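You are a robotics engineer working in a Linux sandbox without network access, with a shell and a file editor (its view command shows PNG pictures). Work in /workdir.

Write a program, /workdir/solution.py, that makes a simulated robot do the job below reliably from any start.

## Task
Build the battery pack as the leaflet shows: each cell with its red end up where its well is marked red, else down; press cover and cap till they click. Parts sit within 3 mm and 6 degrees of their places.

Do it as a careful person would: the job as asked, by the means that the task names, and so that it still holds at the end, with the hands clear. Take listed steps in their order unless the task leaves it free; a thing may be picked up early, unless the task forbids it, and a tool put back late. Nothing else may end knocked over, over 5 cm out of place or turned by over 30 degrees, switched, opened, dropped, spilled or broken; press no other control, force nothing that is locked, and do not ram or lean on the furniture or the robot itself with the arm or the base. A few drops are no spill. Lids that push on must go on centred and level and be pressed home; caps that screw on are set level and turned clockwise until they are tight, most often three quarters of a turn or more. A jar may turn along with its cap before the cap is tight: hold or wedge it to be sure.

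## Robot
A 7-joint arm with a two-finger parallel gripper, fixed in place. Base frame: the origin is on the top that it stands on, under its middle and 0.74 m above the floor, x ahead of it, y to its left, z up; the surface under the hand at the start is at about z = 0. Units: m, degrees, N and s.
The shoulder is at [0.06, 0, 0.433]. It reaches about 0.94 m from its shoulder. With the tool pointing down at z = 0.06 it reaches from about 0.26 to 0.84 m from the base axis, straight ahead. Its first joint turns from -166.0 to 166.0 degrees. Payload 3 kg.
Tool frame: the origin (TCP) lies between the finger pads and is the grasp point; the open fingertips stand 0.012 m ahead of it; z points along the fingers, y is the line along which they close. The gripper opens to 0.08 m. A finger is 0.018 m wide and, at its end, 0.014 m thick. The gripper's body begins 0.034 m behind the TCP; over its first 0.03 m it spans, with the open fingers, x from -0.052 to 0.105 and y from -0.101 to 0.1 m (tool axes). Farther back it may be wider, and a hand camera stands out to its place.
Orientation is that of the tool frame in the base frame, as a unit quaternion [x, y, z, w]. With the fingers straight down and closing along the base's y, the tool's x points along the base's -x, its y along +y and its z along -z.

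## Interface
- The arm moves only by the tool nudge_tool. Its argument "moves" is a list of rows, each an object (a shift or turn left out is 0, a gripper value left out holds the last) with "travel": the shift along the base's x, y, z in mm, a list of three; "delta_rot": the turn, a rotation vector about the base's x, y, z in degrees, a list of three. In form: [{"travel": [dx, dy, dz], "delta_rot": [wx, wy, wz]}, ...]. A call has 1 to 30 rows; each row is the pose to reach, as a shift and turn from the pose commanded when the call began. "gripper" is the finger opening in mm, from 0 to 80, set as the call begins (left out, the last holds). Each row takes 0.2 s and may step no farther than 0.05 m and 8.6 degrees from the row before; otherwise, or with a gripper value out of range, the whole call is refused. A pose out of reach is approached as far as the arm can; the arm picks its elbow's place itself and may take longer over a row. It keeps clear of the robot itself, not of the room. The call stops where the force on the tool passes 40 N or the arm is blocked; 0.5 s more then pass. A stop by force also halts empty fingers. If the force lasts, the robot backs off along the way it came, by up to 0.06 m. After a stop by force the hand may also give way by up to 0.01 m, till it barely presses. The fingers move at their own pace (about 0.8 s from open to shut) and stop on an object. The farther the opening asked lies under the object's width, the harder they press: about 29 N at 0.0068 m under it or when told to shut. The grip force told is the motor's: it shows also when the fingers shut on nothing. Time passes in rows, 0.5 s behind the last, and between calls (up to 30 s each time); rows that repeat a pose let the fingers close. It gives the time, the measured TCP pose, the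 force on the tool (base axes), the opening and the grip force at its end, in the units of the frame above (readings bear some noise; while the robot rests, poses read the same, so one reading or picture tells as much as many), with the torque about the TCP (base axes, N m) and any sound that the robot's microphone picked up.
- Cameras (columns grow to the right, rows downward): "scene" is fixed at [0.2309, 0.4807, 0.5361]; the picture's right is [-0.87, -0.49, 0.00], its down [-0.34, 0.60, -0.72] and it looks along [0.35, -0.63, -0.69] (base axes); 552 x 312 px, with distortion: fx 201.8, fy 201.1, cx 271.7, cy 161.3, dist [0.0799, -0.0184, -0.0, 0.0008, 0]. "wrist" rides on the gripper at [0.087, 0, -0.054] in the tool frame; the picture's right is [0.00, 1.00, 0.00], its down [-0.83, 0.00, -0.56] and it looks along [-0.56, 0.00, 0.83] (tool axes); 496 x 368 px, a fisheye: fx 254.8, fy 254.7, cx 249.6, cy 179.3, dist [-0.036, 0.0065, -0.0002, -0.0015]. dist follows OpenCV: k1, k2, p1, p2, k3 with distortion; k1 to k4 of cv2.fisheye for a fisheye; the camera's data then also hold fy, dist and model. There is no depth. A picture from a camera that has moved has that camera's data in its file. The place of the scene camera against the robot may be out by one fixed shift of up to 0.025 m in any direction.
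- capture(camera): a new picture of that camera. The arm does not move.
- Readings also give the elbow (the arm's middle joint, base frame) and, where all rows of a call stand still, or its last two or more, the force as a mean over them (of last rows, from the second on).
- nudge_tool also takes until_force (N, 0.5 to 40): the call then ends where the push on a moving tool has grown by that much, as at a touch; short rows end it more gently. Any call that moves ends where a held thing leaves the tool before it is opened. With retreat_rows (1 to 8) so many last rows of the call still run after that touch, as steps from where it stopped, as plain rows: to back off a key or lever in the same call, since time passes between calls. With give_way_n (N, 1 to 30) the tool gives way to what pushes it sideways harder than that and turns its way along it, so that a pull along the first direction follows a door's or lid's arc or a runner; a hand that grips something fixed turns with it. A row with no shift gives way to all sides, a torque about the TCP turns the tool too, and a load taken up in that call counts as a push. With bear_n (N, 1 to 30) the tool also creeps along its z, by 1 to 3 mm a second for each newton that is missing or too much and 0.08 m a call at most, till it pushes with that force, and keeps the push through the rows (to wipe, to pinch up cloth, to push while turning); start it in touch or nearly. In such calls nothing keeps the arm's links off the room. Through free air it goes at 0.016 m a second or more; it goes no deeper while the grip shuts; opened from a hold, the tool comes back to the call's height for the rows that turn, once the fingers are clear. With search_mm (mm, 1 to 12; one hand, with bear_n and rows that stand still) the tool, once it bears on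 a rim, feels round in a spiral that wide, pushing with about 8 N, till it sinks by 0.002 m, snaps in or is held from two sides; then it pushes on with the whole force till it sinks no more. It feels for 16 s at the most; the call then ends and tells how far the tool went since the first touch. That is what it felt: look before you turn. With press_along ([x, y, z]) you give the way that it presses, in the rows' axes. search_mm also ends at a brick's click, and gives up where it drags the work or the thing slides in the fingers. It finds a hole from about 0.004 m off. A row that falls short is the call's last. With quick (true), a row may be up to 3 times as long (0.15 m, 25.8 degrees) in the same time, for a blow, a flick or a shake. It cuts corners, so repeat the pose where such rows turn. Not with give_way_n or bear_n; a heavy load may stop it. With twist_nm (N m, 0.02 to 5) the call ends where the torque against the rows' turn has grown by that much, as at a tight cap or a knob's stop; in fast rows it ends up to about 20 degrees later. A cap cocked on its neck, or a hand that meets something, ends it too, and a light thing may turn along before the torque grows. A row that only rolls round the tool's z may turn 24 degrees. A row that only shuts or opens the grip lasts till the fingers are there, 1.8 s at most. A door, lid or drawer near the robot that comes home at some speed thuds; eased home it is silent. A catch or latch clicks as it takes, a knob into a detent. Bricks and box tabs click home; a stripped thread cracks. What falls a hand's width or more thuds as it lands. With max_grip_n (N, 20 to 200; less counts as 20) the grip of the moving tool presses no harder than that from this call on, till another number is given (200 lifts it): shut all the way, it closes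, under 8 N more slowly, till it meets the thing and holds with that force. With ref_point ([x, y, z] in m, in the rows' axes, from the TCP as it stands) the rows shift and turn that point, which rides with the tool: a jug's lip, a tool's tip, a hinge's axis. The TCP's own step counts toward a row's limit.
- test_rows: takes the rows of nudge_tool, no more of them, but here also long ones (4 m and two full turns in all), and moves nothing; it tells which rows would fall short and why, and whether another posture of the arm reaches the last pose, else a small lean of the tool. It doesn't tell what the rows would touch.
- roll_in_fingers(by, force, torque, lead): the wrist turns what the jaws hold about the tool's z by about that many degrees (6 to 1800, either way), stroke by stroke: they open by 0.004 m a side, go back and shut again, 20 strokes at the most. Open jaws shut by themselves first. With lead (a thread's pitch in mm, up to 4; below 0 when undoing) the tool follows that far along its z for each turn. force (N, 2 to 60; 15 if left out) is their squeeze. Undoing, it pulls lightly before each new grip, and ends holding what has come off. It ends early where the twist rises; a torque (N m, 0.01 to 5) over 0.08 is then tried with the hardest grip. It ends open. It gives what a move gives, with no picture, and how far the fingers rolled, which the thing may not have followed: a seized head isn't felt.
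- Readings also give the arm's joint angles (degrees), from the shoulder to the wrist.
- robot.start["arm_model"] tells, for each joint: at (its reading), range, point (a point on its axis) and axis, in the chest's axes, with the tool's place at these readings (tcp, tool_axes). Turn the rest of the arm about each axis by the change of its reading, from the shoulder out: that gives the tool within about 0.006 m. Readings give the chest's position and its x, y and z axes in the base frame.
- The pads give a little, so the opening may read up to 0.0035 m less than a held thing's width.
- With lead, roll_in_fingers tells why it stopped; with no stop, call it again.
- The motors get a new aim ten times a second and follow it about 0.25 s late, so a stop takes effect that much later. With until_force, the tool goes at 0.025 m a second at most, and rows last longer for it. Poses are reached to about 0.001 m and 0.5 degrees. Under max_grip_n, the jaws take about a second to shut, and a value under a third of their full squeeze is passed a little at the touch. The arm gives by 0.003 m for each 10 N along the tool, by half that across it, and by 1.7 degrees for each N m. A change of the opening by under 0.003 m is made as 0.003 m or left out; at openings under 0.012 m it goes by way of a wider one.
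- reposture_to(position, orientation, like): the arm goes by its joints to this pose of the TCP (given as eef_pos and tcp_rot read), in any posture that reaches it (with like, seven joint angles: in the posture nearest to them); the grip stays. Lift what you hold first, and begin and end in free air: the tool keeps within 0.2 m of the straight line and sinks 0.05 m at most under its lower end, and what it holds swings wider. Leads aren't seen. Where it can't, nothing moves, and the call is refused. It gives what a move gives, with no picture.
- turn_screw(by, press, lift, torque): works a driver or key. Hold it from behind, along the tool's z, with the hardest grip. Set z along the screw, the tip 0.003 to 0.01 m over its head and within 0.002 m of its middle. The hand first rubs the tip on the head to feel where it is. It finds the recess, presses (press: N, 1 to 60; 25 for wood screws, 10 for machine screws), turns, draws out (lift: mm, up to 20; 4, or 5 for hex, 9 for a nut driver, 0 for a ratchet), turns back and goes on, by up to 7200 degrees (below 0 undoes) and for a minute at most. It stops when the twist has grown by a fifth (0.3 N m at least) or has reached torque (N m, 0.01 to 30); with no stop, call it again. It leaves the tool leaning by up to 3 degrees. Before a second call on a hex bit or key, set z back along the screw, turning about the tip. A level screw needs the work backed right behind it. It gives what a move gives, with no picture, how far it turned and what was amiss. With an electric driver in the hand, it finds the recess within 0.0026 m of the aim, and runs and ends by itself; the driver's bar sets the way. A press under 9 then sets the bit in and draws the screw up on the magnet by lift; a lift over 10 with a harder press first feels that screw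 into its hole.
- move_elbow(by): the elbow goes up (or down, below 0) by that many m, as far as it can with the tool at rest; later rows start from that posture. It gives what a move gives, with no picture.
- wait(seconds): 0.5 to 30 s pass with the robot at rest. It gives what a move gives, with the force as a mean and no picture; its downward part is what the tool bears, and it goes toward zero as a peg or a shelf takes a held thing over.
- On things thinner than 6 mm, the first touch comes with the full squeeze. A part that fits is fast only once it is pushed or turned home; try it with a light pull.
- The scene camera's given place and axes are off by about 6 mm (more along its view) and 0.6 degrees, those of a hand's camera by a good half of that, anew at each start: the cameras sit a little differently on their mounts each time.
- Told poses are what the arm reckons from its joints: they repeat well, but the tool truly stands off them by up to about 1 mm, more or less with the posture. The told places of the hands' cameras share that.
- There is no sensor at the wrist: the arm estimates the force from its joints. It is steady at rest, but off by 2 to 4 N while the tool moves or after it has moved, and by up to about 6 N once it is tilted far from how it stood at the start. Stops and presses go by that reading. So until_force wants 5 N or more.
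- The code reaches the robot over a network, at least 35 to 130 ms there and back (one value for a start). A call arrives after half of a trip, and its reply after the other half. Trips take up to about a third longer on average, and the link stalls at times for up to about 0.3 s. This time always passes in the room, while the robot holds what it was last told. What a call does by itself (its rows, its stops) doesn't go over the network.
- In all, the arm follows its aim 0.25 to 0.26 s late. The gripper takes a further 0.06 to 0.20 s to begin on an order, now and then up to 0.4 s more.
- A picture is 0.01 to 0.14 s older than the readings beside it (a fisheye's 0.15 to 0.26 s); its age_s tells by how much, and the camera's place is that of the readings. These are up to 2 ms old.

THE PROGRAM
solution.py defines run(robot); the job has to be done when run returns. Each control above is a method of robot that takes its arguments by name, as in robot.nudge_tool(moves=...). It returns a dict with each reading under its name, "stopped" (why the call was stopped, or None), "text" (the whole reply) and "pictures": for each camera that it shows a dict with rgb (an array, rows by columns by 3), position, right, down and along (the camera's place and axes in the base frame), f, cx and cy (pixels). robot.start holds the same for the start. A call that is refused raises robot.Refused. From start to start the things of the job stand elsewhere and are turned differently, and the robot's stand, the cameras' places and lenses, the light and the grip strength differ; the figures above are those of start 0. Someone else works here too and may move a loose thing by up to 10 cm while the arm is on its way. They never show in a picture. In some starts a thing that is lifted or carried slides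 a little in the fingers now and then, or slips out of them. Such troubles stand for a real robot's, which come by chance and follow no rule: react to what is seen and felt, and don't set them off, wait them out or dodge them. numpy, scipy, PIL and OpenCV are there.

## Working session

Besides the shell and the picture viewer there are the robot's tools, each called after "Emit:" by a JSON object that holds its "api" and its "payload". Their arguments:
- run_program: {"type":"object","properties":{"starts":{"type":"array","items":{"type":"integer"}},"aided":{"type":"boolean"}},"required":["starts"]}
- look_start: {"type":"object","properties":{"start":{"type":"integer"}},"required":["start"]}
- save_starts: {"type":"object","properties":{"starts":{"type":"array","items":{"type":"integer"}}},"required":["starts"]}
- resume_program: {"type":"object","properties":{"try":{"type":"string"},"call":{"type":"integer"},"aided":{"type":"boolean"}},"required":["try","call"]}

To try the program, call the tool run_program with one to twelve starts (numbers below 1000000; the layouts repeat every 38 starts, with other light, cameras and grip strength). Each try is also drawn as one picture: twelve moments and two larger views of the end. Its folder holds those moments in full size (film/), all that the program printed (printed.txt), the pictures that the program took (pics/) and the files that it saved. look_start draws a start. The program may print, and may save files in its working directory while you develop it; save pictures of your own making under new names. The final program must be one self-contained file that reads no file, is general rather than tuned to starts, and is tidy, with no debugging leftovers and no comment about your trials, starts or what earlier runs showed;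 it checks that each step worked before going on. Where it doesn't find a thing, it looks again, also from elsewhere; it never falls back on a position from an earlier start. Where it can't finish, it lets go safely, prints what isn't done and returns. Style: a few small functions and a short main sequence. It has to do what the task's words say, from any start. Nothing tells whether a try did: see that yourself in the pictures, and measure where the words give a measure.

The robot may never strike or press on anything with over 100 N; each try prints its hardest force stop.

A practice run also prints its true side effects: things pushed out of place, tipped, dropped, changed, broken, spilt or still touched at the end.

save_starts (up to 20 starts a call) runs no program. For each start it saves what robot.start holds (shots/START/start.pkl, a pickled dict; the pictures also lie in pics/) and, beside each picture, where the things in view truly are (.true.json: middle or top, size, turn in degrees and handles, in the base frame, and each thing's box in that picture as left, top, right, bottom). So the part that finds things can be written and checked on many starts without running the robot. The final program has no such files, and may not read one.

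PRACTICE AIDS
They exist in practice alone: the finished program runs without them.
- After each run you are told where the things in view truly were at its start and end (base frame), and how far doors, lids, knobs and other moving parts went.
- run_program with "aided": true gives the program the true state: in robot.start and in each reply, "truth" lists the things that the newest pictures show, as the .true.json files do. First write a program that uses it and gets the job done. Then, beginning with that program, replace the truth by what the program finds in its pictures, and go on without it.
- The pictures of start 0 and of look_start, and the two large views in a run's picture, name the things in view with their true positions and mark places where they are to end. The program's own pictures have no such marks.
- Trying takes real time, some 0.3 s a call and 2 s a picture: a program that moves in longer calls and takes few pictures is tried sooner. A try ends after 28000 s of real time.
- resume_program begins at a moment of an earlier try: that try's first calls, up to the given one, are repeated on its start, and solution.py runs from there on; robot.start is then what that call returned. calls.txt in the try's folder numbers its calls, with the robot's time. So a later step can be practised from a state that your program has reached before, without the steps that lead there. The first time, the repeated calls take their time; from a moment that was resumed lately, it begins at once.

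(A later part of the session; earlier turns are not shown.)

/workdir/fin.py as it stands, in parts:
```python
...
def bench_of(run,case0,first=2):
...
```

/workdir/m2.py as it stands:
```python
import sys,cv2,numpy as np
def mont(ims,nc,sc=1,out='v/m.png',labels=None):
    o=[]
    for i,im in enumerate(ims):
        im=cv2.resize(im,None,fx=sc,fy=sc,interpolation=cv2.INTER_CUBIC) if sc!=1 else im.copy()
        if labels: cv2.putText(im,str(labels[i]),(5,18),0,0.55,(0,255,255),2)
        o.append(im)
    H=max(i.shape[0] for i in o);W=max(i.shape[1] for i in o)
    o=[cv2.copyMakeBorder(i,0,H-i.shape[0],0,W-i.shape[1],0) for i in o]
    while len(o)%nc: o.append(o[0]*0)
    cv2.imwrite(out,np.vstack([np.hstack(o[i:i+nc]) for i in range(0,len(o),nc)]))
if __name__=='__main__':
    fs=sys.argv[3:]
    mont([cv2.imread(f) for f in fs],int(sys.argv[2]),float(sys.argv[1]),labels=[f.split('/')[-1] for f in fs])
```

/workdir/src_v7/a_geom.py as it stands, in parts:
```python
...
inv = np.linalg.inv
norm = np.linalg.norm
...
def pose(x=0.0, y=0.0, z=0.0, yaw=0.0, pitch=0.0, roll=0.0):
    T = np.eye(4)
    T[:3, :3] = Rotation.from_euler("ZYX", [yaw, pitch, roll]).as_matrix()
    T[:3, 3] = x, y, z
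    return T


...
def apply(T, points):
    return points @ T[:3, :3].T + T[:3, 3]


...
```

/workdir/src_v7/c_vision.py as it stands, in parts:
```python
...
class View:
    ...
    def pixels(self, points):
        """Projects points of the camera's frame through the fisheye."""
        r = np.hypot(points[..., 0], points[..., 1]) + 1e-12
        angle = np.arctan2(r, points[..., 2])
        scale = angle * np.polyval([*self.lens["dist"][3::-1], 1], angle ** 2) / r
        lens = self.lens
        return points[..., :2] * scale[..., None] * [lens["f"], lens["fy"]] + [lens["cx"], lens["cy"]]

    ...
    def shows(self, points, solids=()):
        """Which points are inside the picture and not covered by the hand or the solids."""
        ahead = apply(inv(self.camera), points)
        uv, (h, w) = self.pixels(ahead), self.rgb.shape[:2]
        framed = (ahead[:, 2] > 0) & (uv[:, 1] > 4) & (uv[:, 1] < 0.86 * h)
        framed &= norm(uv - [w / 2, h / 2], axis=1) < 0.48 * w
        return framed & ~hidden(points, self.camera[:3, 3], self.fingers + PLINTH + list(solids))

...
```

```bash
cd /workdir && cat src/c_vision.py && cat src/b_parts.py
```

```text
# ---------------------------------------------------------------- seeing

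class View:
    """A picture of the hand's camera, with the tool's pose and the camera's mount."""

    def __init__(self, picture, tool, mount, opening):
        self.lens, self.tool, self.camera = picture, tool, tool @ mount
        self.rgb = cv2.GaussianBlur(picture["rgb"].astype(np.float32), (0, 0), 0.6)
        self.fingers = moved(tool, fingers(opening))

    def pixels(self, points):
        """Projects points of the camera's frame through the fisheye."""
        r = np.hypot(points[..., 0], points[..., 1]) + 1e-12
        angle = np.arctan2(r, points[..., 2])
        scale = angle * np.polyval([*self.lens["dist"][3::-1], 1], angle ** 2) / r
        lens = self.lens
        return points[..., :2] * scale[..., None] * [lens["f"], lens["fy"]] + [lens["cx"], lens["cy"]]

    def sample(self, uv):
        return cv2.remap(self.rgb, uv.astype(np.float32), None, cv2.INTER_CUBIC, borderMode=cv2.BORDER_REPLICATE)

    def shows(self, points, solids=()):
        """Which points are inside the picture and not covered by the hand or the solids."""
        ahead = apply(inv(self.camera), points)
        uv, (h, w) = self.pixels(ahead), self.rgb.shape[:2]
        framed = (ahead[:, 2] > 0) & (uv[:, 1] > 4) & (uv[:, 1] < 0.86 * h)
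        framed &= norm(uv - [w / 2, h / 2], axis=1) < 0.48 * w
        return framed & ~hidden(points, self.camera[:3, 3], self.fingers + PLINTH + list(solids))

    def colours(self, points):
        """The colours at a grid of points."""
        return self.sample(self.pixels(apply(inv(self.camera), points))).clip(1)

    def edges(self, outline, T, span):
        """Seeks each point's edge within span pixels (T: the part in the camera's frame).

        Gives where it lies, the way across it, and how much it is to be trusted."""
        point, out, along, tint = outline.transpose(1, 0, 2)
        uv, outer, ahead = (self.pixels(apply(T, point + 1e-4 * way)) for way in (0, out, along))
        across = (ahead - uv) @ [[0, -1], [1, 0]]
        across *= np.where(((outer - uv) * across).sum(1) < 0, -1, 1)[:, None] / (norm(across, axis=1)[:, None] + 1e-12)
        steps = np.arange(-span - 2, span + 2.01, 0.25)
        rise = 4 * gaussian_filter1d(self.sample(uv[:, None] + steps[:, None] * across[:, None]), 2, 1, 1)[:, 7:-7]
        fall = np.where(tint.any(1)[:, None], -(rise * tint[:, None]).sum(2), 0.6 * norm(rise, axis=2))
        peaks = fall[:, 1:-1] * (fall[:, 1:-1] >= np.maximum(fall[:, :-2], fall[:, 2:]))
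        best = (peaks * np.exp(-0.7 * (steps[8:-8] / span) ** 2)).argmax(1)
        a, b, c = (fall[np.arange(len(uv)), best + k] for k in range(3))
        shift = steps[best + 8] + 0.125 * np.clip((a - c) / (a - 2 * b + c - 1e-9), -1, 1)
        return uv + shift[:, None] * across, across, np.clip((peaks[np.arange(len(uv)), best] - 2) / 3, 0, 1)


def adjust(part, views, place, leeway, spans, others=()):
    """Fits numbers x, each within about its leeway of zero, so that the part's edges meet those in the views.

    place(x, view) is the part's pose in the camera's frame. Gives x and the share of edges that were met."""
    stiffness = (np.array(leeway) + 1e-9) ** -2.0
    x = np.zeros(len(leeway))
    for span in spans:
        errors, slopes, trust = [], [], []
        for view in views:
            T, *nudged = (place(x + 1e-5 * e, view) for e in np.eye(len(x) + 1, len(x), -1))
            outline = part.outline(inv(T)[:3, 3])
            at = view.camera @ T
            outline = outline[view.shows(apply(at, outline[:, 0]), moved(at, part.solids) + list(others))]
            if len(outline):
                goal, across, weight = view.edges(outline, T, span)
                off = np.array([((view.pixels(apply(A, outline[:, 0])) - goal) * across).sum(1) for A in [T] + nudged])
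                errors.append(off[0]), slopes.append((off[1:] - off[0]).T / 1e-5), trust.append(weight)
        if not errors:
            return x, 0.0
        e, J, trust = np.concatenate(errors), np.concatenate(slopes), np.concatenate(trust)
        step = np.zeros(len(x))
        for scale in np.geomspace(span, max(0.6, span / 4), 8):
            w = trust / (1 + ((e + J @ step) / scale) ** 2) ** 2
            step = -np.linalg.solve(J.T * w @ J + np.diag(stiffness), J.T * w @ e + stiffness * x)
        x = x + step
    return x, trust[abs(e + J @ step) < 0.7].sum() / max(len(e), 30)


LEVEL = np.array([0.02, 0.02, 0, 0.2, 0, 0])
UPRIGHT = np.array([0.02, 0.02, 0.01, 0.2, 0, 0])
FREE = np.array([0.02, 0.02, 0.01, 0.2, 0.2, 0.2])


def fit(part, T, views, leeway=LEVEL, spans=(6, 4, 3, 2, 2), others=()):
    """Refines a part's pose. Gives the pose and how well it matches, from 0 to 1."""
    def shifted(x):
        return pose(*(T[:3, 3] + x[:3]), *x[3:]) @ pose(*-T[:3, 3]) @ T

    leeway = leeway * [1, 1, 1, 1 if part.turns else np.sin(tilt(T)), 1, 1]
    x, match = adjust(part, views, lambda x, view: inv(view.camera) @ shifted(x), leeway, spans, others)
    return shifted(x), match


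def plan_view(view, grid):
    """A view laid flat on a grid of points: its log colours, and how much each point counts."""
    points = grid.reshape(-1, 3)
    to_eye = view.camera[:3, 3] - points
    weight = view.shows(points) * to_eye[:, 2] / norm(to_eye, axis=1) ** 3
    return np.log(np.maximum(view.colours(grid), 0) + 10), weight.reshape(grid.shape[:2]).astype(np.float32)


def slopes(flats, tint):
    """Which way the tint rises at each point of some plan views, as vectors up to 1 long."""
    total = 0
    for colours, weight in flats:
        rise = np.stack([cv2.Sobel(colours @ tint.astype(np.float32), -1, *d) / 8 for d in ((1, 0), (0, 1))])
        total = total + weight * rise / np.sqrt((rise ** 2).sum(0) + 0.07 ** 2)
    return total / (sum(weight for _, weight in flats) + 1)


def scan(part, views, centre, reach, count, rest=None):
    """The likeliest poses of a part that stands or rests at the height of centre, within reach of it; with scores."""
    edges, turns, rest = part.skyline(rest), *((part.turns, pose()) if rest is None else (1, rest))
    pitch = max(2 * MM, norm(edges[:, 0], axis=1).max() / 38)
    x, y = np.meshgrid(*[np.arange(-reach, reach, pitch)] * 2)
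    grid, size = np.stack([x, y, 0 * x], -1) + centre[:3, 3], len(x)
    yaws = np.arange(0, 360 / turns, 4) * DEG if turns else np.zeros(1)
    score = np.zeros((len(yaws), size, size), np.float32)
    for z in np.unique(edges[:, 0, 2]):
        flats, level = [plan_view(view, grid + [0, 0, z]) for view in views], edges[edges[:, 0, 2] == z]
        for tint in np.unique(level[:, 3], axis=0):
            rise = np.pad(slopes(flats, tint), ((0, 0), (40, 40), (40, 40)))
            layer = level[(level[:, 3] == tint).all(1)]
            for sheet, yaw in zip(score, yaws):
                shifts = np.rint(apply(pose(yaw=yaw), layer[:, 0])[:, :2] / pitch).astype(int) + 40
                for (u, v), (nx, ny, _) in zip(shifts, apply(pose(yaw=yaw), layer[:, 1]).tolist()):
                    sheet -= nx * rise[0, v:v + size, u:u + size] + ny * rise[1, v:v + size, u:u + size]
    top = score.max(0) / len(edges)
    rows, cols = np.nonzero(top == maximum_filter(top, 11))
    order = np.argsort(-top[rows, cols])[:count]
    return [(pose(*grid[r, c], yaws[score[:, r, c].argmax()]) @ rest, top[r, c])
            for r, c in zip(rows[order], cols[order])]


def colour_at(points, views, solids=()):
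    """The mean colour that the views show at some points."""
    seen = np.concatenate([view.colours(points[None])[0][view.shows(points, solids)] for view in views])
    return seen.sum(0) / max(len(seen), 1) + 1


def redness(colour):
    return (colour[..., 0] - colour[..., 1]) / (colour[..., 0] + colour[..., 1])


def greenness(colour):
    rest = np.maximum(colour[..., 0], colour[..., 2])
    return (colour[..., 1] - rest) / (colour[..., 1] + rest)


# Points on and beside a cell (mm: towards its red end, sideways, towards the eye), and what green and red count there.
BANDS = (-19, 1, 0), (-9, 1, 0), (1, 1, 0), (11, 1, -1), (16, 0, 1.5), (19, 0, 1.5)
SKIN = np.array([(x, 11 * np.sin(a), 11 * np.cos(a), green, red) for a in (-1, 0, 1) for x, green, red in BANDS]
                + [(x, y, 0, -1, 0) for x in (-17, -8, 1, 10) for y in (-13.5, 13.5)]
                + [(18, y, 0, 0, -1) for y in (-13.5, 13.5)] + [(-24, y, 8, -1, 0) for y in (-5, 5)])


def likeness(middles, axes, views):
    """How much the colours in the views are those of cells with these middles, whose red ends point along the axes."""
    total = 0
    for view in views:
        side = np.cross(axes, view.camera[:3, 3] - middles)
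        side /= norm(side, axis=1)[:, None]
        colours = view.colours(middles[:, None] + SKIN[:, :3] * MM @ np.stack([axes, side, np.cross(side, axes)], 1))
        tones = greenness(colours).clip(0, 0.3) @ SKIN[:, 3] + (redness(colours) - 0.15).clip(0, 0.3) @ SKIN[:, 4]
        total = total + tones * view.shows(middles)
    return total


def scan_cell(part, views, centre, reach, count, solids):
    """Poses in which a cell may stand, lean or lie within reach of centre: the greenest places, fitted by colours."""
    across = np.arange(-reach, reach, 0.005)
    grid = np.stack(np.meshgrid(across, across, np.arange(0.01, 0.08, 0.005)), -1) + [*centre[:2, 3], 0]
    seen = np.array([view.shows(grid.reshape(-1, 3)) for view in views])
    green = np.array([greenness(view.colours(grid.reshape(len(grid), -1, 3))).ravel().clip(0, 0.4) for view in views])
    green = gaussian_filter(((green * seen).sum(0) / (seen.sum(0) + 0.5)).reshape(grid.shape[:3]), 1)
    peaks = green == maximum_filter(green, 5)
    places = [point for point in grid[peaks][np.argsort(-green[peaks])[:8 * count]] if gap(point[None], solids) > 0]
    poses = []
    for place in places[:count]:
        mean, spread = np.r_[place, 0, 0, 0], np.repeat([0.006, 1], 3)
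        for _ in range(10):
            middles, axes = np.hsplit(RANDOM.normal(mean, spread, (400, 6)), 2)
            axes /= norm(axes, axis=1)[:, None]
            best = np.c_[middles, axes][np.argsort(-likeness(middles, axes, views))[:20]]
            mean, spread = best.mean(0), 0.3 * spread + best.std(0)
        x, y, z = mean[3:] * (1 if part is RED_CELL else -1)
        poses.append(pose(*mean[:3], np.arctan2(y, x), np.arctan2(np.hypot(x, y), z)) @ pose(z=-CELL_HEIGHT / 2))
    return poses
# ---------------------------------------------------------------- the parts

DOWN = np.diag([-1.0, 1, -1, 1])    # the tool's pose when it points straight down

# A tint is a mix of red, green and blue that is higher inside an outline than outside it.
BRIGHT = np.full(3, 1 / 3)
RED = np.array([1, -1, 0])
ORANGE = np.array([1, -0.5, -0.3])
WARM = np.array([1, 0, -1])
NOT_GREEN = np.array([0.6, -1, 0.5])


def loop(x, y, z, length, width, radius, tint):
    """Edge points round a level, rounded rectangle (mm); each has a place, a normal, a tangent and a tint."""
    angle = (np.arange(65) + 0.5) * np.pi / 32
    ring = np.c_[np.cos(angle), np.sin(angle)]
    line = np.sign(ring) * [length / 2 - radius, width / 2 - radius] + radius * ring
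    arc = np.r_[0, np.cumsum(norm(np.diff(line, axis=0), axis=1))]
    at = np.linspace(0, arc[-1], int(2.5 * arc[-1] ** 0.6), endpoint=False)
    xy, out = (np.c_[np.interp(at, arc, v[:, 0]), np.interp(at, arc, v[:, 1]), 0 * at] for v in (line, ring))
    return np.stack([(xy + [x, y, z]) * MM, out, np.cross([0, 0, 1], out), 0 * out + tint], 1)


def disc(x, y, z, radius, tint):
    return loop(x, y, z, 2 * radius, 2 * radius, radius, tint)


def line(start, end, out, tint):
    """Edge points along a straight line (mm)."""
    points = np.linspace(start, end, int(norm(np.subtract(end, start)) / 12) + 2) * MM
    return np.stack([points] + [0 * points + v for v in (out, points[-1] - points[0], tint)], 1)


def walls(length, width, thickness, height):
    """Four solids that stand round a hollow (mm)."""
    x, y = length / 2, width / 2
    return [solid for s in (-1, 1) for solid in (box((2 - x, x - 2), (s * y, s * (y - thickness)), (0, height)),
                                                 box((s * x, s * (x - thickness)), (2 - y, y - 2), (0, height)))]


@dataclass
class Grasp:
    tool: np.ndarray        # the tool's pose in the part's frame
    width: float            # the part's width between the pads
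    cost: float = 0         # how much less welcome it is than others


def grips(x, z, widths, cost=0):
    """Grasps at a point of a part (mm), for each turn of the hand (degrees) and the part's width that way (mm)."""
    return [Grasp(pose(x * MM, 0, z * MM, yaw * DEG, lean * DEG) @ DOWN, width * MM, cost)
            for yaw, width in widths.items() for lean in (0, 15, -15, 30, 45)]


def slants(x, y, z, turn, leans, width):
    """Grasps at a point of a part (mm) that lean from its top towards -x, or turned from there (degrees)."""
    return [Grasp(pose(x * MM, y * MM, z * MM, turn * DEG, -lean * DEG) @ pose(yaw=yaw) @ DOWN, width * MM)
            for lean in leans for yaw in (0, np.pi)]


def lying(height, pitch=0, roll=0):
    """A part's pose on the table, with its origin at a height (mm)."""
    return pose(z=height * MM, pitch=pitch * DEG, roll=roll * DEG)


@dataclass(eq=False)
class Part:
    """A thing in its own frame: the origin is under its middle, x points to the latch end."""
    name: str
    marks: list             # outlines on its faces: holes, labels, contacts
    prisms: list            # the outline of a top, and the heights (mm) at which its wall ends or changes colour
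    solids: list
    turns: int              # in how many turns it looks the same; 0 for a cell
    grasps: list = field(default_factory=list)
    entry: float = 0        # how far above its seat it first meets the pack
    drop: float = 0         # how far above its seat it is let go, to keep the fingers off its neighbours
    floor: float = None     # the height at which cells stand in its holes
    clicks: bool = False
    rests: list = field(default_factory=list)       # the poses in which it may lie when it has fallen over
    tumbling: list = field(default_factory=list)    # the grasps that serve to stand it up again, by way of those

    def turned(self, T):
        """The poses that look the same as T. The first of a tilted cell has its x to the ground."""
        count = self.turns or 12
        if not self.turns and tilt(T) > 4 * DEG:
            T, count = pose(*T[:3, 3], np.arctan2(T[1, 2], T[0, 2]), tilt(T)), 24
        return [T @ pose(yaw=yaw) for yaw in np.linspace(0, 2 * np.pi, count, endpoint=False)]

    def outline(self, eye):
        """The marks, and the silhouette as seen from the eye, which has no tint."""
        edges = list(self.marks)
        for top, feet in self.prisms:
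            top = top * [[1], [1], [1], [0]]
            facing = ((eye - top[:, 0]) * top[:, 1]).sum(1) > 0
            edges.append(top[facing != (eye[2] > top[0, 0, 2])])
            for foot in feet:
                edges.append(top[facing | (foot == feet[-1] and eye[2] < foot * MM)])
                edges[-1][:, 0, 2] = foot * MM
            for corner in top[facing != np.roll(facing, 1)]:
                heights = np.arange(feet[-1] * MM + 0.003, corner[0, 2] - 0.002, 0.003)
                edges.append(np.tile(corner, (len(heights), 1, 1)))
                edges[-1][:, 0, 2], edges[-1][:, 2] = heights, [0, 0, 1]
        return np.concatenate(edges)

    def skyline(self, rest=None):
        """The level edges that show from above, of the part upright or in a pose of rest."""
        if rest is None:
            return np.concatenate(self.marks + [top for top, _ in self.prisms if top[0, 3].any()])
        eye, solids = np.array([0, 0, 9.0]), moved(rest, self.solids)
        point, _, along, _ = self.outline(apply(inv(rest), eye)).transpose(1, 0, 2)
        point, across = apply(rest, point), np.cross([0, 0, 1], along @ rest[:3, :3].T)
        across /= norm(across, axis=1)[:, None] + 1e-9
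        left, right = (hidden(point + 0.006 * way - [0, 0, 0.1], eye, solids) for way in (-across, across))
        point[:, 2] = np.round(point[:, 2] / 0.008) * 0.008
        edges = np.stack([point, across * (1.0 * left - right)[:, None], across, 0 * point + NOT_GREEN], 1)
        return edges[(left != right) & ~hidden(point + [0, 0, 0.005], eye, solids)]


WELLS = [(x, y) for x in (-39, -13, 13, 39) for y in (-13, 13)]
FLOOR, RIM, CELL_HEIGHT = 14.3 * MM, 32 * MM, 43 * MM

CASE = Part(
    "case",
    marks=[disc(x, y, FLOOR / MM, 9, np.array([1, -0.3, 0])) for x, y in WELLS]
    + [loop(0, 0, 20, 163.4, 103.3, 6, RED)],
    prisms=[(loop(0, 0, RIM / MM, 118, 66, 8.5, -WARM), [20])],
    solids=[box((-80, 80), (-50, 50), (0, 13))] + walls(162, 102, 16, 19) + walls(117, 65, 2, 31), turns=2)
SPACER = Part(
    "spacer",
    marks=[disc(x, y, 30.2, 11.65, -BRIGHT) for x, y in WELLS],
    prisms=[(loop(0, 0, 30.2, 109.7, 57.7, 7.4, BRIGHT), [0])],
    solids=[box((-53, 53), (-27, 27), (1, 29))]
    + [box((x - 2.2, x + 2.2), (-2.2, 2.2), (29, 51)) for x in (-26, 0, 26)],
    turns=2, grasps=grips(0, 33, {0: 58}) + grips(0, 45, {90: 56.4}, 2), entry=RIM - FLOOR, floor=0)
RED_CELL = Part(
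    "red-up cell",
    marks=[disc(0, 0, 43, 4.3, -RED)],
    prisms=[(disc(0, 0, 42, 11.15, RED), [35.3, 0.2])],
    solids=[solid for yaw in (0, 60, 120)
            for solid in moved(pose(yaw=yaw * DEG), [box((-9.4, 9.4), (-5.4, 5.4), (1, 42))])],
    turns=0, grasps=grips(0, 44, {0: 22}), entry=30.2 * MM, drop=14 * MM, rests=[lying(11, 90), lying(43, 180)],
    tumbling=slants(-5.5, 0, 36, 0, (40, 60), 22) + slants(-5.5, 0, 7, 0, (120, 140), 22)
    + slants(-5.5, 0, 21.5, 0, (70, 90, 110), 22) + slants(0, 0, -1, 0, (180,), 22)
    + [Grasp(pose(-5.5 * MM, 0, 21.5 * MM, pitch=-90 * DEG) @ pose(yaw=yaw * DEG) @ DOWN, 43 * MM)
       for yaw in (90, 270)])
WHITE_CELL = replace(
    RED_CELL, name="white-up cell",
    marks=[disc(0, 0, 43, 9.3, NOT_GREEN)],
    prisms=[(disc(0, 0, 42, 11.15, np.zeros(3)), [7, 0.5])])
BOARD = Part(
    "link board",
    marks=[disc(x, 0, 2.4, 2.7, -ORANGE) for x in (-26, 0)]
    + [loop(x, y, 2.4, 24.2, 8.2, 0.3, -WARM) for x in (-26, 1) for y in (-15, 15)]
    + [loop(x, 0, 46.2, 4.2, 12.2, 0.3, WARM) for x in (21, 31)],
    prisms=[(loop(0, 0, 2.4, 104.2, 52.2, 8.6, RED), [0])],
    solids=[box((-50, 50), (-24, 24), (0.5, 1.5)), box((15, 37), (-9.5, 9.5), (2, 45))],
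    turns=1, grasps=grips(26, 42, {0: 18, 90: 21, 180: 18, 270: 21}), entry=8 * MM)
COVER = Part(
    "cover",
    marks=[loop(-25.2, 0, 38.7, 50.3, 40.3, 0.3, BRIGHT), loop(26, 0, 71.8, 25.8, 21.8, 0.3, -BRIGHT)],
    prisms=[(loop(0, 0, 38.7, 118, 66, 8.6, NOT_GREEN), [0]), (loop(26, 0, 71.8, 33.8, 29.7, 5.7, BRIGHT), [38.7])],
    solids=[box((-56, 56), (-30, 30), (1, 38)), box((10.5, 41.5), (-13, 13), (38, 71))],
    turns=1, grasps=grips(26, 68, {0: 30, 90: 34, 180: 30, 270: 34}), entry=12.5 * MM, clicks=True,
    rests=[lying(height, roll=side * roll) for side in (-1, 1) for height, roll in ((33, 90), (47.8, 119))]
    + [lying(59, -90), lying(60.6, -154)],
    tumbling=[grasp for side in (-1, 1) for grasp in slants(26, -5 * side, 64, 90 * side, (40, 55, 70, 90), 34)]
    + slants(31, 0, 64, 180, (40, 55), 30) + slants(42, 0, 16, 180, (110, 130, 150), 66))
CAP = Part(
    "cap", marks=[],
    prisms=[(loop(0, 0, 14.8, 41, 37, 8.1, ORANGE), [0])],
    solids=[box((-18, 18), (-16, 16), (1, 14))],
    turns=2, grasps=grips(0, 17, {0: 37, 90: 41}), entry=11.5 * MM, clicks=True,
    rests=[lying(20.5, 90), lying(18.5, roll=-90), lying(14.8, 180)],
    tumbling=[grasp for x, y, turn, width in ((-13, 0, 0, 37), (0, -11, 90, 41)) for grasp in
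              slants(x, y, 17, turn, (50,), width) + slants(x, y, -2.2, turn, (130,), width)
              + slants(x, y, 7.4, turn, (90,), width) + slants(0, 0, -2.2, turn, (150, 180), width)])
STAND = Part(
    "cell stand",
    marks=[disc(x, y, 17, 12, -BRIGHT) for x in (-27, 27) for y in (-27, 27)],
    prisms=[(loop(0, 0, 17, 100, 100, 6, RED), [0])],
    solids=[box((-48, 48), (-48, 48), (0, 16.5))], turns=4, floor=5 * MM)
LEAFLET = Part(
    "leaflet",
    marks=[line((-210, 0, 6), (210, 0, 6), (0, -1, 0), BRIGHT)]
    + [line((s * 210, 6, 16), (s * 210, 60, 110), (s, 0, 0), BRIGHT) for s in (-1, 1)],
    prisms=[], solids=moved(pose(roll=60 * DEG), [box((-209, 209), (6, 305), (-30, 2))]), turns=1)
TABLE = box((-2000, 2000), (-2000, 2000), (-100, -0.5))
CELLS = RED_CELL, WHITE_CELL
SUPPLY = {STAND: 2, SPACER: 1, COVER: 1, BOARD: 1, RED_CELL: 4, WHITE_CELL: 4, CAP: 1}
```

```bash
cd /workdir && cat src/a_geom.py src/d_arm.py; cat fin.py t54.py t55.py ed.py
```

```text
"""Builds the battery pack: spacer, eight cells, link board, cover and cap.

Each part is found by fitting its outline to pictures of the hand's camera, gripped where the hand has most room,
and felt into its place by light touches. A part that was moved, has slid or has fallen is sought and taken anew.
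"""
import contextlib
import itertools
from dataclasses import dataclass, field, replace

import cv2
import numpy as np
from scipy.ndimage import gaussian_filter, gaussian_filter1d, maximum_filter
from scipy.spatial.transform import Rotation

MM = 0.001
DEG = np.pi / 180
inv = np.linalg.inv
norm = np.linalg.norm
RANDOM = np.random.default_rng(0)


# ---------------------------------------------------------------- geometry

def pose(x=0.0, y=0.0, z=0.0, yaw=0.0, pitch=0.0, roll=0.0):
    T = np.eye(4)
    T[:3, :3] = Rotation.from_euler("ZYX", [yaw, pitch, roll]).as_matrix()
    T[:3, 3] = x, y, z
    return T


def numbers(T):
    """The arguments of pose() that give T."""
    return np.r_[T[:3, 3], Rotation.from_matrix(T[:3, :3]).as_euler("ZYX")]


def apply(T, points):
    return points @ T[:3, :3].T + T[:3, 3]


def raised(T, height):
    return pose(z=height) @ T


def apart(A, B):
    """The level distance between two poses."""
    return norm(A[:2, 3] - B[:2, 3])


def wrap(angle):
    return (angle + np.pi) % (2 * np.pi) - np.pi


def tilt(T):
    """The angle between a pose's z and the vertical."""
    return np.arccos(np.clip(T[2, 2], -1, 1))


def box(x, y, z):
    """A solid, from its spans in mm: the pose of its middle and its half sizes."""
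    spans = np.array([x, y, z]) * MM
    return pose(*spans.mean(1)), abs(spans[:, 1] - spans[:, 0]) / 2


def moved(T, solids):
    return [(T @ middle, half) for middle, half in solids]


def hidden(points, eye, solids):
    """Which points lie behind a solid, seen from the eye."""
    behind = np.zeros(len(points), bool)
    for middle, half in solids:
        a, b = apply(inv(middle), eye), apply(inv(middle), points)
        t = (np.array([-half, half])[:, None] - a) / (b - a + 1e-12)
        enter, leave = t.min(0).max(1), t.max(0).min(1)
        behind |= (enter < leave) & (enter < 0.99) & (leave > 0)
    return behind


def gap(points, solids):
    """The least distance from the points to the solids; below zero inside one."""
    least = 1.0
    for middle, half in solids:
        d = abs(apply(inv(middle), points)) - half
        least = min(least, (norm(np.maximum(d, 0), axis=1) + np.minimum(d.max(1), 0)).min())
    return least


def lattice(solids, step=0.01):
    """Points that fill the solids."""
    return np.concatenate([
        apply(middle, np.array(list(itertools.product(*[np.linspace(-h, h, int(2 * h / step) + 2) for h in half]))))
        for middle, half in solids])


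# ---------------------------------------------------------------- the arm

SHOULDER = np.array([0.06, 0, 0.433])
UPPER_ARM, FOREARM = 0.327, 0.393
WRIST_MIDDLE = -45 * DEG    # the middle of the last joint's range
PLINTH = [box((-200, 148), (-131, 217), (75, 100)), box((-60, 125), (-70, 70), (100, 430))]
BASE = [box((-200, 148), (-131, 217), (0, 100)), PLINTH[1]]     # the plinth, and what it overhangs
HAND = [box((-26, 26), (-101, 101), (-130, -34)), box((-52, -26), (-101, 101), (-130, -45)),
        box((26, 101), (-22, 22), (-100, -53)), box((60, 88), (-22, 22), (-53, -38))]
WRIST = [box((-60, 60), (-60, 60), (-280, -130))]


class Setback(Exception):
    """A step did not work."""


def fingers(opening):
    """The fingers as solids in the tool's frame."""
    half = opening / MM / 2
    return [solid for s in (-1, 1) for solid in (box((-9, 9), (s * half, s * (half + 14.5)), (-12, 12)),
                                                 box((-11, 11), (s * (half + 4), s * (half + 28)), (-40, -12)))]


def polar(tool):
    """A tool pose as the arm takes it: reach, bearing, height, the wrist's twist, pitch and roll."""
    x, y, z, yaw, pitch, roll = numbers(pose(-SHOULDER[0]) @ tool @ DOWN)
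    bearing = np.arctan2(y, x)
    return np.array([np.hypot(y, x), bearing, z, wrap(bearing - yaw - WRIST_MIDDLE), pitch, roll])


def from_polar(reach, bearing, z, twist, pitch=0.0, roll=0.0):
    x, y = SHOULDER[0] + reach * np.cos(bearing), reach * np.sin(bearing)
    return pose(x, y, z, bearing - twist - WRIST_MIDDLE, pitch, roll) @ DOWN


def slack(tool):
    """How far a tool pose is from the limits of the elbow's folding (m) and of the wrist's bending back (radians)."""
    shoulder = apply(inv(tool), SHOULDER)
    across, along = norm(shoulder[:2]) - 0.088, -shoulder[2] - 0.207
    span = np.hypot(across, along)
    forearm = np.arccos(min(1, (FOREARM ** 2 + span ** 2 - UPPER_ARM ** 2) / (2 * FOREARM * span)))
    return span - 0.213, np.arctan2(across, along) - forearm + 21 * DEG


def at_least(tool, height):
    return raised(tool, max(0, height - tool[2, 3]))


def crossing(start, goal, height):
    """The corners of a way from above one tool pose to above another, which turns the hand clear of the base."""
    ends = [at_least(T, height) for T in (start, goal)]
    if norm(ends[0] - ends[1]) < 0.1:
        return ends
    return [ends[0], *(from_polar(0.3, *p[1:]) for p in map(polar, ends) if p[0] < 0.3), ends[1]]


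class Arm:
    """Moves the tool to poses in the base frame, and takes pictures with the hand's camera."""

    def __init__(self, robot):
        self.robot, self.state = robot, robot.start
        self.aim = self.pose                # the pose last commanded
        self.load = self.held = None        # the part in the fingers, and its pose in the tool's frame
        self.clicks = 0
        self.tried = []                     # tool poses that have been tried on the part now in work
        picture, camera = robot.start["pictures"]["wrist"], np.eye(4)
        camera[:3] = np.transpose([picture[key] for key in ("right", "down", "along", "position")])
        self.mount = inv(self.pose) @ camera

    @property
    def pose(self):
        T = pose(*self.state["eef_pos"])
        T[:3, :3] = Rotation.from_quat(self.state["tcp_rot"]).as_matrix()
        return T

    @property
    def opening(self):
        return self.state["gripper_width"]

    @property
    def front(self):
        """The fingers and what they hold, as solids in the tool's frame."""
        return fingers(self.opening) + (moved(self.held, self.load.solids) if self.load else [])

    @property
    def cornered(self):
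        """Whether the fingers or what they hold would brush the plinth on their way up."""
        return gap(lattice(moved(self.aim, self.front)), BASE) < 0.012

    def call(self, control, **arguments):
        try:
            reply = getattr(self.robot, control)(**arguments)
        except self.robot.Refused as refusal:
            raise Setback(f"the robot refused: {refusal}") from None
        self.clicks += "snap" in reply.get("heard", "")
        return reply

    def look(self):
        return View(self.call("capture", camera="wrist")["pictures"]["wrist"], self.pose, self.mount, self.opening)

    def path(self, goals, pace=1):
        """Poses, a row apart, that swing round the shoulder through the goals."""
        poses = []
        for a, b in itertools.pairwise(polar(T) for T in [self.aim, *goals]):
            d = b - a
            length = norm([d[0], d[1] * max(a[0], b[0]), d[2]])
            turn = norm([abs(d[1] - d[3]) + 1.5 * abs(d[5]), 1.5 * d[4]])
            rows = int(max(length / 0.045 / pace, turn / (7.6 * DEG) / max(pace, 1))) + 1
            poses += [from_polar(*p) for p in np.linspace(a, b, rows + 1)[1:]]
        return poses

    def rows(self, poses):
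        """The rows that lead through the poses; their turns run on past half a turn."""
        rows, last = [], np.zeros(3)
        for T in poses:
            turn = Rotation.from_matrix((T @ inv(self.aim))[:3, :3]).as_rotvec(degrees=True)
            last = min(turn, turn * (1 - 360 / max(norm(turn), 1)), key=lambda way: norm(way - last))
            rows.append({"travel": ((T - self.aim)[:3, 3] / MM).tolist(), "delta_rot": last.tolist()})
        return rows

    def reaches(self, goal, height):
        """Whether the arm can cross over at that height and come down to the goal."""
        poses = self.path(crossing(self.aim, goal, height) + [goal], 4)
        return "would fall short" not in self.call("test_rows", moves=self.rows(poses))

    def attempt(self, *goals, **options):
        """Moves through the goals. Gives False if the arm was stopped on the way."""
        poses = self.path(goals, 0.6 if self.load else 1)
        for first in range(0, len(poses), 20):
            leg = poses[first:first + 20]
            self.state = self.call("nudge_tool", moves=self.rows(leg), **options)
            stopped = self.state["stopped"] or ""
            if self.load and ("left the tool" in stopped or self.opening < 0.005):
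                name, self.load, self.aim = self.load.name, None, self.pose
                raise Setback(f"the {name} slipped from the fingers")
            if "as much as was asked" in stopped:
                self.aim = raised(leg[-1], (self.pose - leg[-1])[2, 3])
                return False
            if stopped or "out of reach" in self.state["text"] or apart(self.pose, leg[-1]) > 0.01:
                self.aim = self.pose
                return False
            self.aim = self.pose if "bear_n" in options else leg[-1]
        return True

    def move(self, *goals, **options):
        """Moves through the goals and comes to rest."""
        if not self.attempt(*goals, goals[-1], **options):
            raise Setback("the hand met something" if self.state["stopped"] else "the arm fell short")
        if norm((self.pose - self.aim)[:3, 3]) > 1.5 * MM and norm(self.state["wrist_force"]) < 5:
            self.aim = self.pose

    def home_in(self, goal, **options):
        """Moves to the goal, making up for half of the error with which the arm has met its last aim."""
        self.aim = from_polar(*(polar(self.aim) + wrap(polar(self.pose) - polar(self.aim)) / 2))
        self.move(goal, **options)

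    def travel(self, goal, height, **options):
        """Rises to the height, crosses over and comes down to the goal."""
        if self.cornered or not self.reaches(goal, height):
            self.unwind()
        up, *way, over = crossing(self.aim, goal, height)
        self.move(up, up, *way, over, over, goal, **options)

    def unwind(self):
        """Takes the hand away from the base, and brings back the elbow, which swings out for work there."""
        reach, bearing, _, twist = polar(self.aim)[:4]
        wound, goal = np.abs(self.state["joint angles"])[[2, 4]].max() > 45, from_polar(0.42, bearing, 0.28, 0)
        if wound or reach < 0.28 or self.cornered:
            self.attempt(raised(self.aim, 0.02) if self.cornered else at_least(self.aim, 0.15 if self.load else 0.125))
            self.attempt(from_polar(0.42, bearing, 0.28, twist), goal)
        if wound:
            note("  unwinding", self.state["joint angles"])  #D
            with contextlib.suppress(Setback):
                self.state = self.call("reposture_to", position=goal[:3, 3].tolist(),
                                       orientation=Rotation.from_matrix(goal[:3, :3]).as_quat().tolist(),
                                       like=[bearing / DEG, 0, 0, 148, 0, 32, WRIST_MIDDLE / DEG])
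                self.aim = self.pose
                note("  unwound", self.state["joint angles"])  #D

    def grip(self, opening):
        self.move(self.aim, gripper=float(np.clip(opening / MM, 0, 80)))

    def release(self):
        """Lets go, and lifts the hand clear."""
        self.load = None
        self.grip(self.opening + 0.008)
        self.attempt(*[raised(self.aim, 0.05)] * 2)
from dv import *
import dv,json,glob,os,re
exec(open('/workdir/src/f_job.py').read())
def load(run,mount=None):
    d='/workdir/runs/'+run; V=[]
    for p in sorted(glob.glob(d+'/pics/*_wrist.png'),key=lambda p:int(os.path.basename(p).split('_')[0])):
        j=json.load(open(p[:-4]+'.json')); j['rgb']=cv2.imread(p)[...,::-1].copy()
        cam=np.eye(4); cam[:3]=np.transpose([j[k] for k in('right','down','along','position')]); cam[:3,:3]=Rotation.from_matrix(cam[:3,:3]).as_matrix()
        V.append(View(j,cam@inv(NOM),NOM,.08))
    return V
class FA: mount=NOM; clicks=0; tried=[]
def bench_of(run,case0,first=2):
    V=load(run); arm=FA(); b=Bench.__new__(Bench); b.arm=arm
    far,close=V[first:first+4],V[first+4:first+8]
    b.case=dv.calibrate(arm,case0,far+close)
    for v in V: v.camera=v.tool@arm.mount
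    b.red_wells=red_wells(b.case,close); L=best_find(LEAFLET,far,b.case,.5); b.fixed=[(LEAFLET,L)]
    b.pack,b.loose,b.doubted,b.studied=[(CASE,b.case)],[],[],b.case
    dv.QUIET=True; b.observe(far,b.case,.5); dv.QUIET=False; b.bounds=[T[:2,3] for _,T in b.loose]
    return V,b
from fin import *
V,b=bench_of('045_start234',pose(.4605,.2,0,0))
sp=raised(b.case,FLOOR); b.pack.append((SPACER,sp))
b.loose=[(k,T) for k,T in b.loose if k not in (SPACER,RED_CELL) and not (k is WHITE_CELL and T[0,3]>.4)]
b.pack+=[(RED_CELL,sp@pose(x*MM,y*MM)) for x,y in b.red_wells]+[(WHITE_CELL,sp@pose(x*MM,y*MM)) for x,y in [w for w in WELLS if w not in b.red_wells][:2]]
b.loose=[(k,T) for k,T in b.loose if k is not WHITE_CELL or T[0,3]>.26]
print([(k.name,fmt(T,0)[:3]) for k,T in b.loose])
vs=V[44:47]; c=pose(*np.mean([v.tool[:2,3] for v in vs],0))
G=scan_cell(WHITE_CELL,vs,c,.2,6,solids_of(b.others()))
for T0 in G:
    T,m,me=b.grope(WHITE_CELL,T0,vs); print(fmt(T0@pose(z=.0215),0),'->',fmt(T@pose(z=.0215),0),round(tilt(T)/DEG),round(m,2),round(float(me),2),b.vacant(WHITE_CELL,T,-.002),b.borne(WHITE_CELL,T),round(gap(lattice(moved(T,WHITE_CELL.solids)),solids_of(b.loose))/MM,1))
from fin import *
V,b=bench_of('045_start235',pose(.3105,-.042,0,-135*DEG))
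def sub(f,a,b):
    f='/workdir/src/'+f+'.py'; s=open(f).read(); assert s.count(a)==1,(f,s.count(a),a); open(f,'w').write(s.replace(a,b))
def between(f,a,b,new):
    f='/workdir/src/'+f+'.py'; s=open(f).read(); i=s.index(a); j=s.index(b,i) if b else len(s); open(f,'w').write(s[:i]+new+s[j:])
```

```bash
cd /workdir && cat dv.py | head -40; ls runs | tail -15; cat runs/045_start233/printed.txt; ls runs/045_start233/pics; cat verify.py
```

```text
import sys,pickle,time
QUIET=False
for f in ('a_geom','b_parts','c_vision','d_arm','e_bench'): exec(open(f'/workdir/src/{f}.py').read())
from m2 import mont
def fmt(T,k=1): n=numbers(T); return np.r_[n[:3]/MM,n[3:]/DEG].round(k).tolist()
NOM=np.eye(4); NOM[:3,:3]=Rotation.from_matrix(np.array([[0,1,0],[-0.8264,0,-0.5631],[-0.5631,0,0.8264]]).T).as_matrix(); NOM[:3,3]=.087,0,-.054
def views(run,mount=None):
    L=pickle.load(open(f'/workdir/runs/{run}/log.pkl','rb')); out=[]
    for tag,pic,tool,w,m,truth,t in L:
        v=View(pic,tool,m if mount is None else mount,w); v.tag=tag; v.w=w; v.truth=truth; v.t=t; out.append(v)
    return out
def startview(s):
    d=pickle.load(open(f'/workdir/shots/{s}/start.pkl','rb')); T=pose(*d['eef_pos']); T[:3,:3]=Rotation.from_quat(d['tcp_rot']).as_matrix()
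    return View(d['pictures']['wrist'],T,NOM,.08)
def draw(v,items=(),sc=2,crop=None):
    im=cv2.resize(v.lens['rgb'][:,:,::-1],None,fx=sc,fy=sc,interpolation=cv2.INTER_CUBIC)
    for part,T in items:
        o=part.outline((inv(T)@v.camera)[:3,3]); P=apply(T,o[:,0]); P=P[v.shows(P,moved(T,part.solids))]
        for u in v.pixels(apply(inv(v.camera),P)): cv2.circle(im,tuple(((u+.5)*sc-.5).round().astype(int)),1,(255,255,0),-1)
    if crop: im=im[int(crop[1]*sc):int(crop[3]*sc),int(crop[0]*sc):int(crop[2]*sc)]
    return im
def note(*a): QUIET or print(*['%.2f'%v if isinstance(v,(float,np.floating)) else v for v in a])
043_start118
044_start102
044_start105
044_start110
044_start118
045_start229
045_start230
045_start231
045_start232
045_start233
045_start234
045_start235
045_start236
045_start237
045_start248
Stopped, as the case was not found. Still to be put in: spacer, cover, link board, red-up cell, white-up cell, cap.
000_scene.json
000_scene.png
000_wrist.json
000_wrist.png
003_wrist.json
003_wrist.png
007_wrist.json
007_wrist.png
010_wrist.json
010_wrist.png
014_wrist.json
014_wrist.png
017_wrist.json
017_wrist.png
import sys,json,glob,re,os,numpy as np,cv2
# usage: verify.py RUN  start:x:y:yaw ...
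run=sys.argv[1]; rows=[]
def flat(path,c,yaw,z,S=1.9):
    j=json.load(open(path[:-4]+'.json')); im=cv2.imread(path)
    u,v=np.meshgrid(np.arange(-68,68,1/S),np.arange(42,-42,-1/S)); a=np.radians(yaw)
    P=np.stack([c[0]+(u*np.cos(a)-v*np.sin(a))/1e3,c[1]+(u*np.sin(a)+v*np.cos(a))/1e3,0*u+z],-1)-j['position']
    Q=P@np.array([j['right'],j['down'],j['along']]).T
    r=np.hypot(Q[...,0],Q[...,1]); t=np.arctan2(r,Q[...,2]); s=t*np.polyval([*j['dist'][3::-1],1],t*t)/r
    uv=(Q[...,:2]*s[...,None]*[j['f'],j['fy']]+[j['cx'],j['cy']]).astype(np.float32)
    return cv2.remap(im,uv,None,cv2.INTER_CUBIC)
for a in sys.argv[2:]:
    st,x,y,yaw=a.split(':'); c=np.array([float(x),float(y)]); yaw=float(yaw); d=f'runs/{run}_start{st}'
    calls={int(l.split()[0]):l.split()[3] for l in open(d+'/calls.txt') if l[0].isdigit()}
    pics=sorted(glob.glob(d+'/pics/*_wrist.png'),key=lambda p:int(os.path.basename(p).split('_')[0]))
    info=[]
    caps=[n for n,v in calls.items() if v=='capture']; assert len(caps)==len(pics)-1,(len(caps),len(pics))
    for n,p in zip(caps,pics[1:]):
        j=json.load(open(p[:-4]+'.json'))
        R=np.array([j['right'],j['down'],j['along']]).T
        Rt=R@np.array([[0,1,0],[-.83,0,-.56],[-.56,0,.83]])
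        tcp=np.array(j['position'])-Rt@[0.087,0,-0.054]
        info.append((n,p,tcp))
    near=[(n,p,t) for n,p,t in info if np.linalg.norm(t[:2]-c)<0.06]
    empty=[q for q in near if q[2][2]<0.17][0]
    ns={q[0] for q in near}
    seated=[q for q,nx in zip(info,info[1:]+[(-1,)]) if q[0] in ns and nx[0] not in ns and q[0]>empty[0]+15 and calls.get(q[0]-1)=='nudge_tool' and calls.get(q[0]-2)=='nudge_tool']
    if os.environ.get("V"): print([(n,calls.get(n),calls.get(n-1),(t*1000).round().tolist()) for n,p,t in info[-22:]])
    k=int(os.environ.get('K'+st,0))
    last=near[-1]
    sel=[(empty,0.0143),(seated[-4-k],0.057),(seated[-3-k],0.0597),(seated[-2],0.071),(last,0.107)]
    ims=[flat(q[1],c,yaw,z) for q,z in sel]
    for im,(q,z) in zip(ims,sel): cv2.putText(im,f'{st}/{q[0]}',(2,12),0,0.42,(0,255,255),1)
    rows.append(np.hstack(ims)); print(st,len(seated))
cv2.imwrite('v/verify.png',np.vstack(rows))
```

```bash
cd /workdir && cat runs/045_start234/printed.txt; cat runs/045_start235/printed.txt; time python t54.py
```

```text
Trying again, as the white-up cell slipped from the fingers.
Trying again, as no white-up cell was found.
Trying again, as no white-up cell was found.
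Trying again, as no white-up cell was found.
Trying again, as no white-up cell was found.
Trying again, as no white-up cell was found.
Trying again, as no white-up cell was found.
Trying again, as no white-up cell was found.
Trying again, as no white-up cell was found.
Trying again, as no white-up cell was found.
Stopped, as no white-up cell was found. Still to be put in: cover, link board, white-up cell, cap.
Trying again, as the white-up cell slipped from the fingers.
Trying again, as no white-up cell was found.
Trying again, as no white-up cell was found.
Trying again, as no white-up cell was found.
Trying again, as no white-up cell was found.
Trying again, as no white-up cell was found.
Trying again, as no white-up cell was found.
Trying again, as no white-up cell was found.
Trying again, as no white-up cell was found.
Stopped, as no white-up cell was found. Still to be put in: cover, link board, white-up cell, cap.
calib [2.0, 1.2, -1.2, 0.3, -0.2, -0.5] [460.5, 199.7, 0.0, 0.0, 0.0, 0.0] 0.83
find leaflet [502.7, 426.0, -0.8, 1.9, 0.0, 0.0] 0.84 1.00
[('cell stand', [557.0, 72.0, -0.0]), ('cell stand', [255.0, 161.0, -0.0]), ('cover', [616.0, 325.0, 0.0]), ('link board', [428.0, 362.0, 0.0]), ('white-up cell', [282.0, 134.0, 5.0]), ('cap', [177.0, 328.0, -0.0])]
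[323.0, 119.0, 51.0, -21.0, 66.0, 0.0] -> [281.0, 136.0, 33.0, -158.0, 82.0, -138.0] 96 0.65 0.0 False True -5.3
[579.0, 50.0, 27.0, -169.0, 77.0, 180.0] -> [579.0, 50.0, 27.0, -156.0, 76.0, -169.0] 104 0.73 3.0 False True -3.5
[432.0, 137.0, 80.0, 66.0, 72.0, 180.0] -> [435.0, 133.0, 85.0, 93.0, 50.0, -176.0] 130 0.28 0.0 True False 76.5
[341.0, 123.0, 66.0, 171.0, 79.0, 180.0] -> [282.0, 136.0, 37.0, -163.0, 11.0, -168.0] 164 0.61 0.61 False True -5.2
[582.0, 45.0, 42.0, -13.0, 41.0, 0.0] -> [579.0, 50.0, 27.0, -95.0, 52.0, -113.0] 104 0.72 2.99 False True -4.6
[358.0, 61.0, -1.0, -12.0, 79.0, 0.0] -> [341.0, 57.0, 1.0, 1.0, 83.0, 2.0] 83 0.05 0.0 False True 49.1
real	0m23.115s
user	0m29.983s
sys	0m0.711s
```

```bash
cd /workdir && cat > t56.py <<'EOF'
from fin import *
V,b=bench_of('045_start234',pose(.4605,.2,0,0))
P=np.array([[.579,.05,.027]])
ims=[]
for i,v in enumerate(V[40:60],40):
    if v.shows(P)[0]:
        uv=v.pixels(apply(inv(v.camera),P))[0]; d=norm(v.camera[:3,3]-P[0])
        r=int(0.06/d*255); x,y=uv.astype(int)
        im=np.pad(v.lens['rgb'][:,:,::-1],((200,200),(200,200),(0,0)))[y+200-r:y+200+r,x+200-r:x+200+r]
        im=cv2.resize(im,(300,300),interpolation=cv2.INTER_CUBIC); cv2.putText(im,f'{i} {d:.2f}',(2,14),0,.5,(0,255,255),1); ims.append(im)
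ims=ims[:12]; ims+= [ims[0]*0]*(-len(ims)%4)
cv2.imwrite('v/m.png',np.vstack([np.hstack(ims[k:k+4]) for k in range(0,len(ims),4)]))
EOF
python t56.py
```

```text
calib [2.0, 1.2, -1.2, 0.3, -0.2, -0.5] [460.5, 199.7, 0.0, 0.0, 0.0, 0.0] 0.83
find leaflet [502.7, 426.0, -0.8, 1.9, 0.0, 0.0] 0.84 1.00
```

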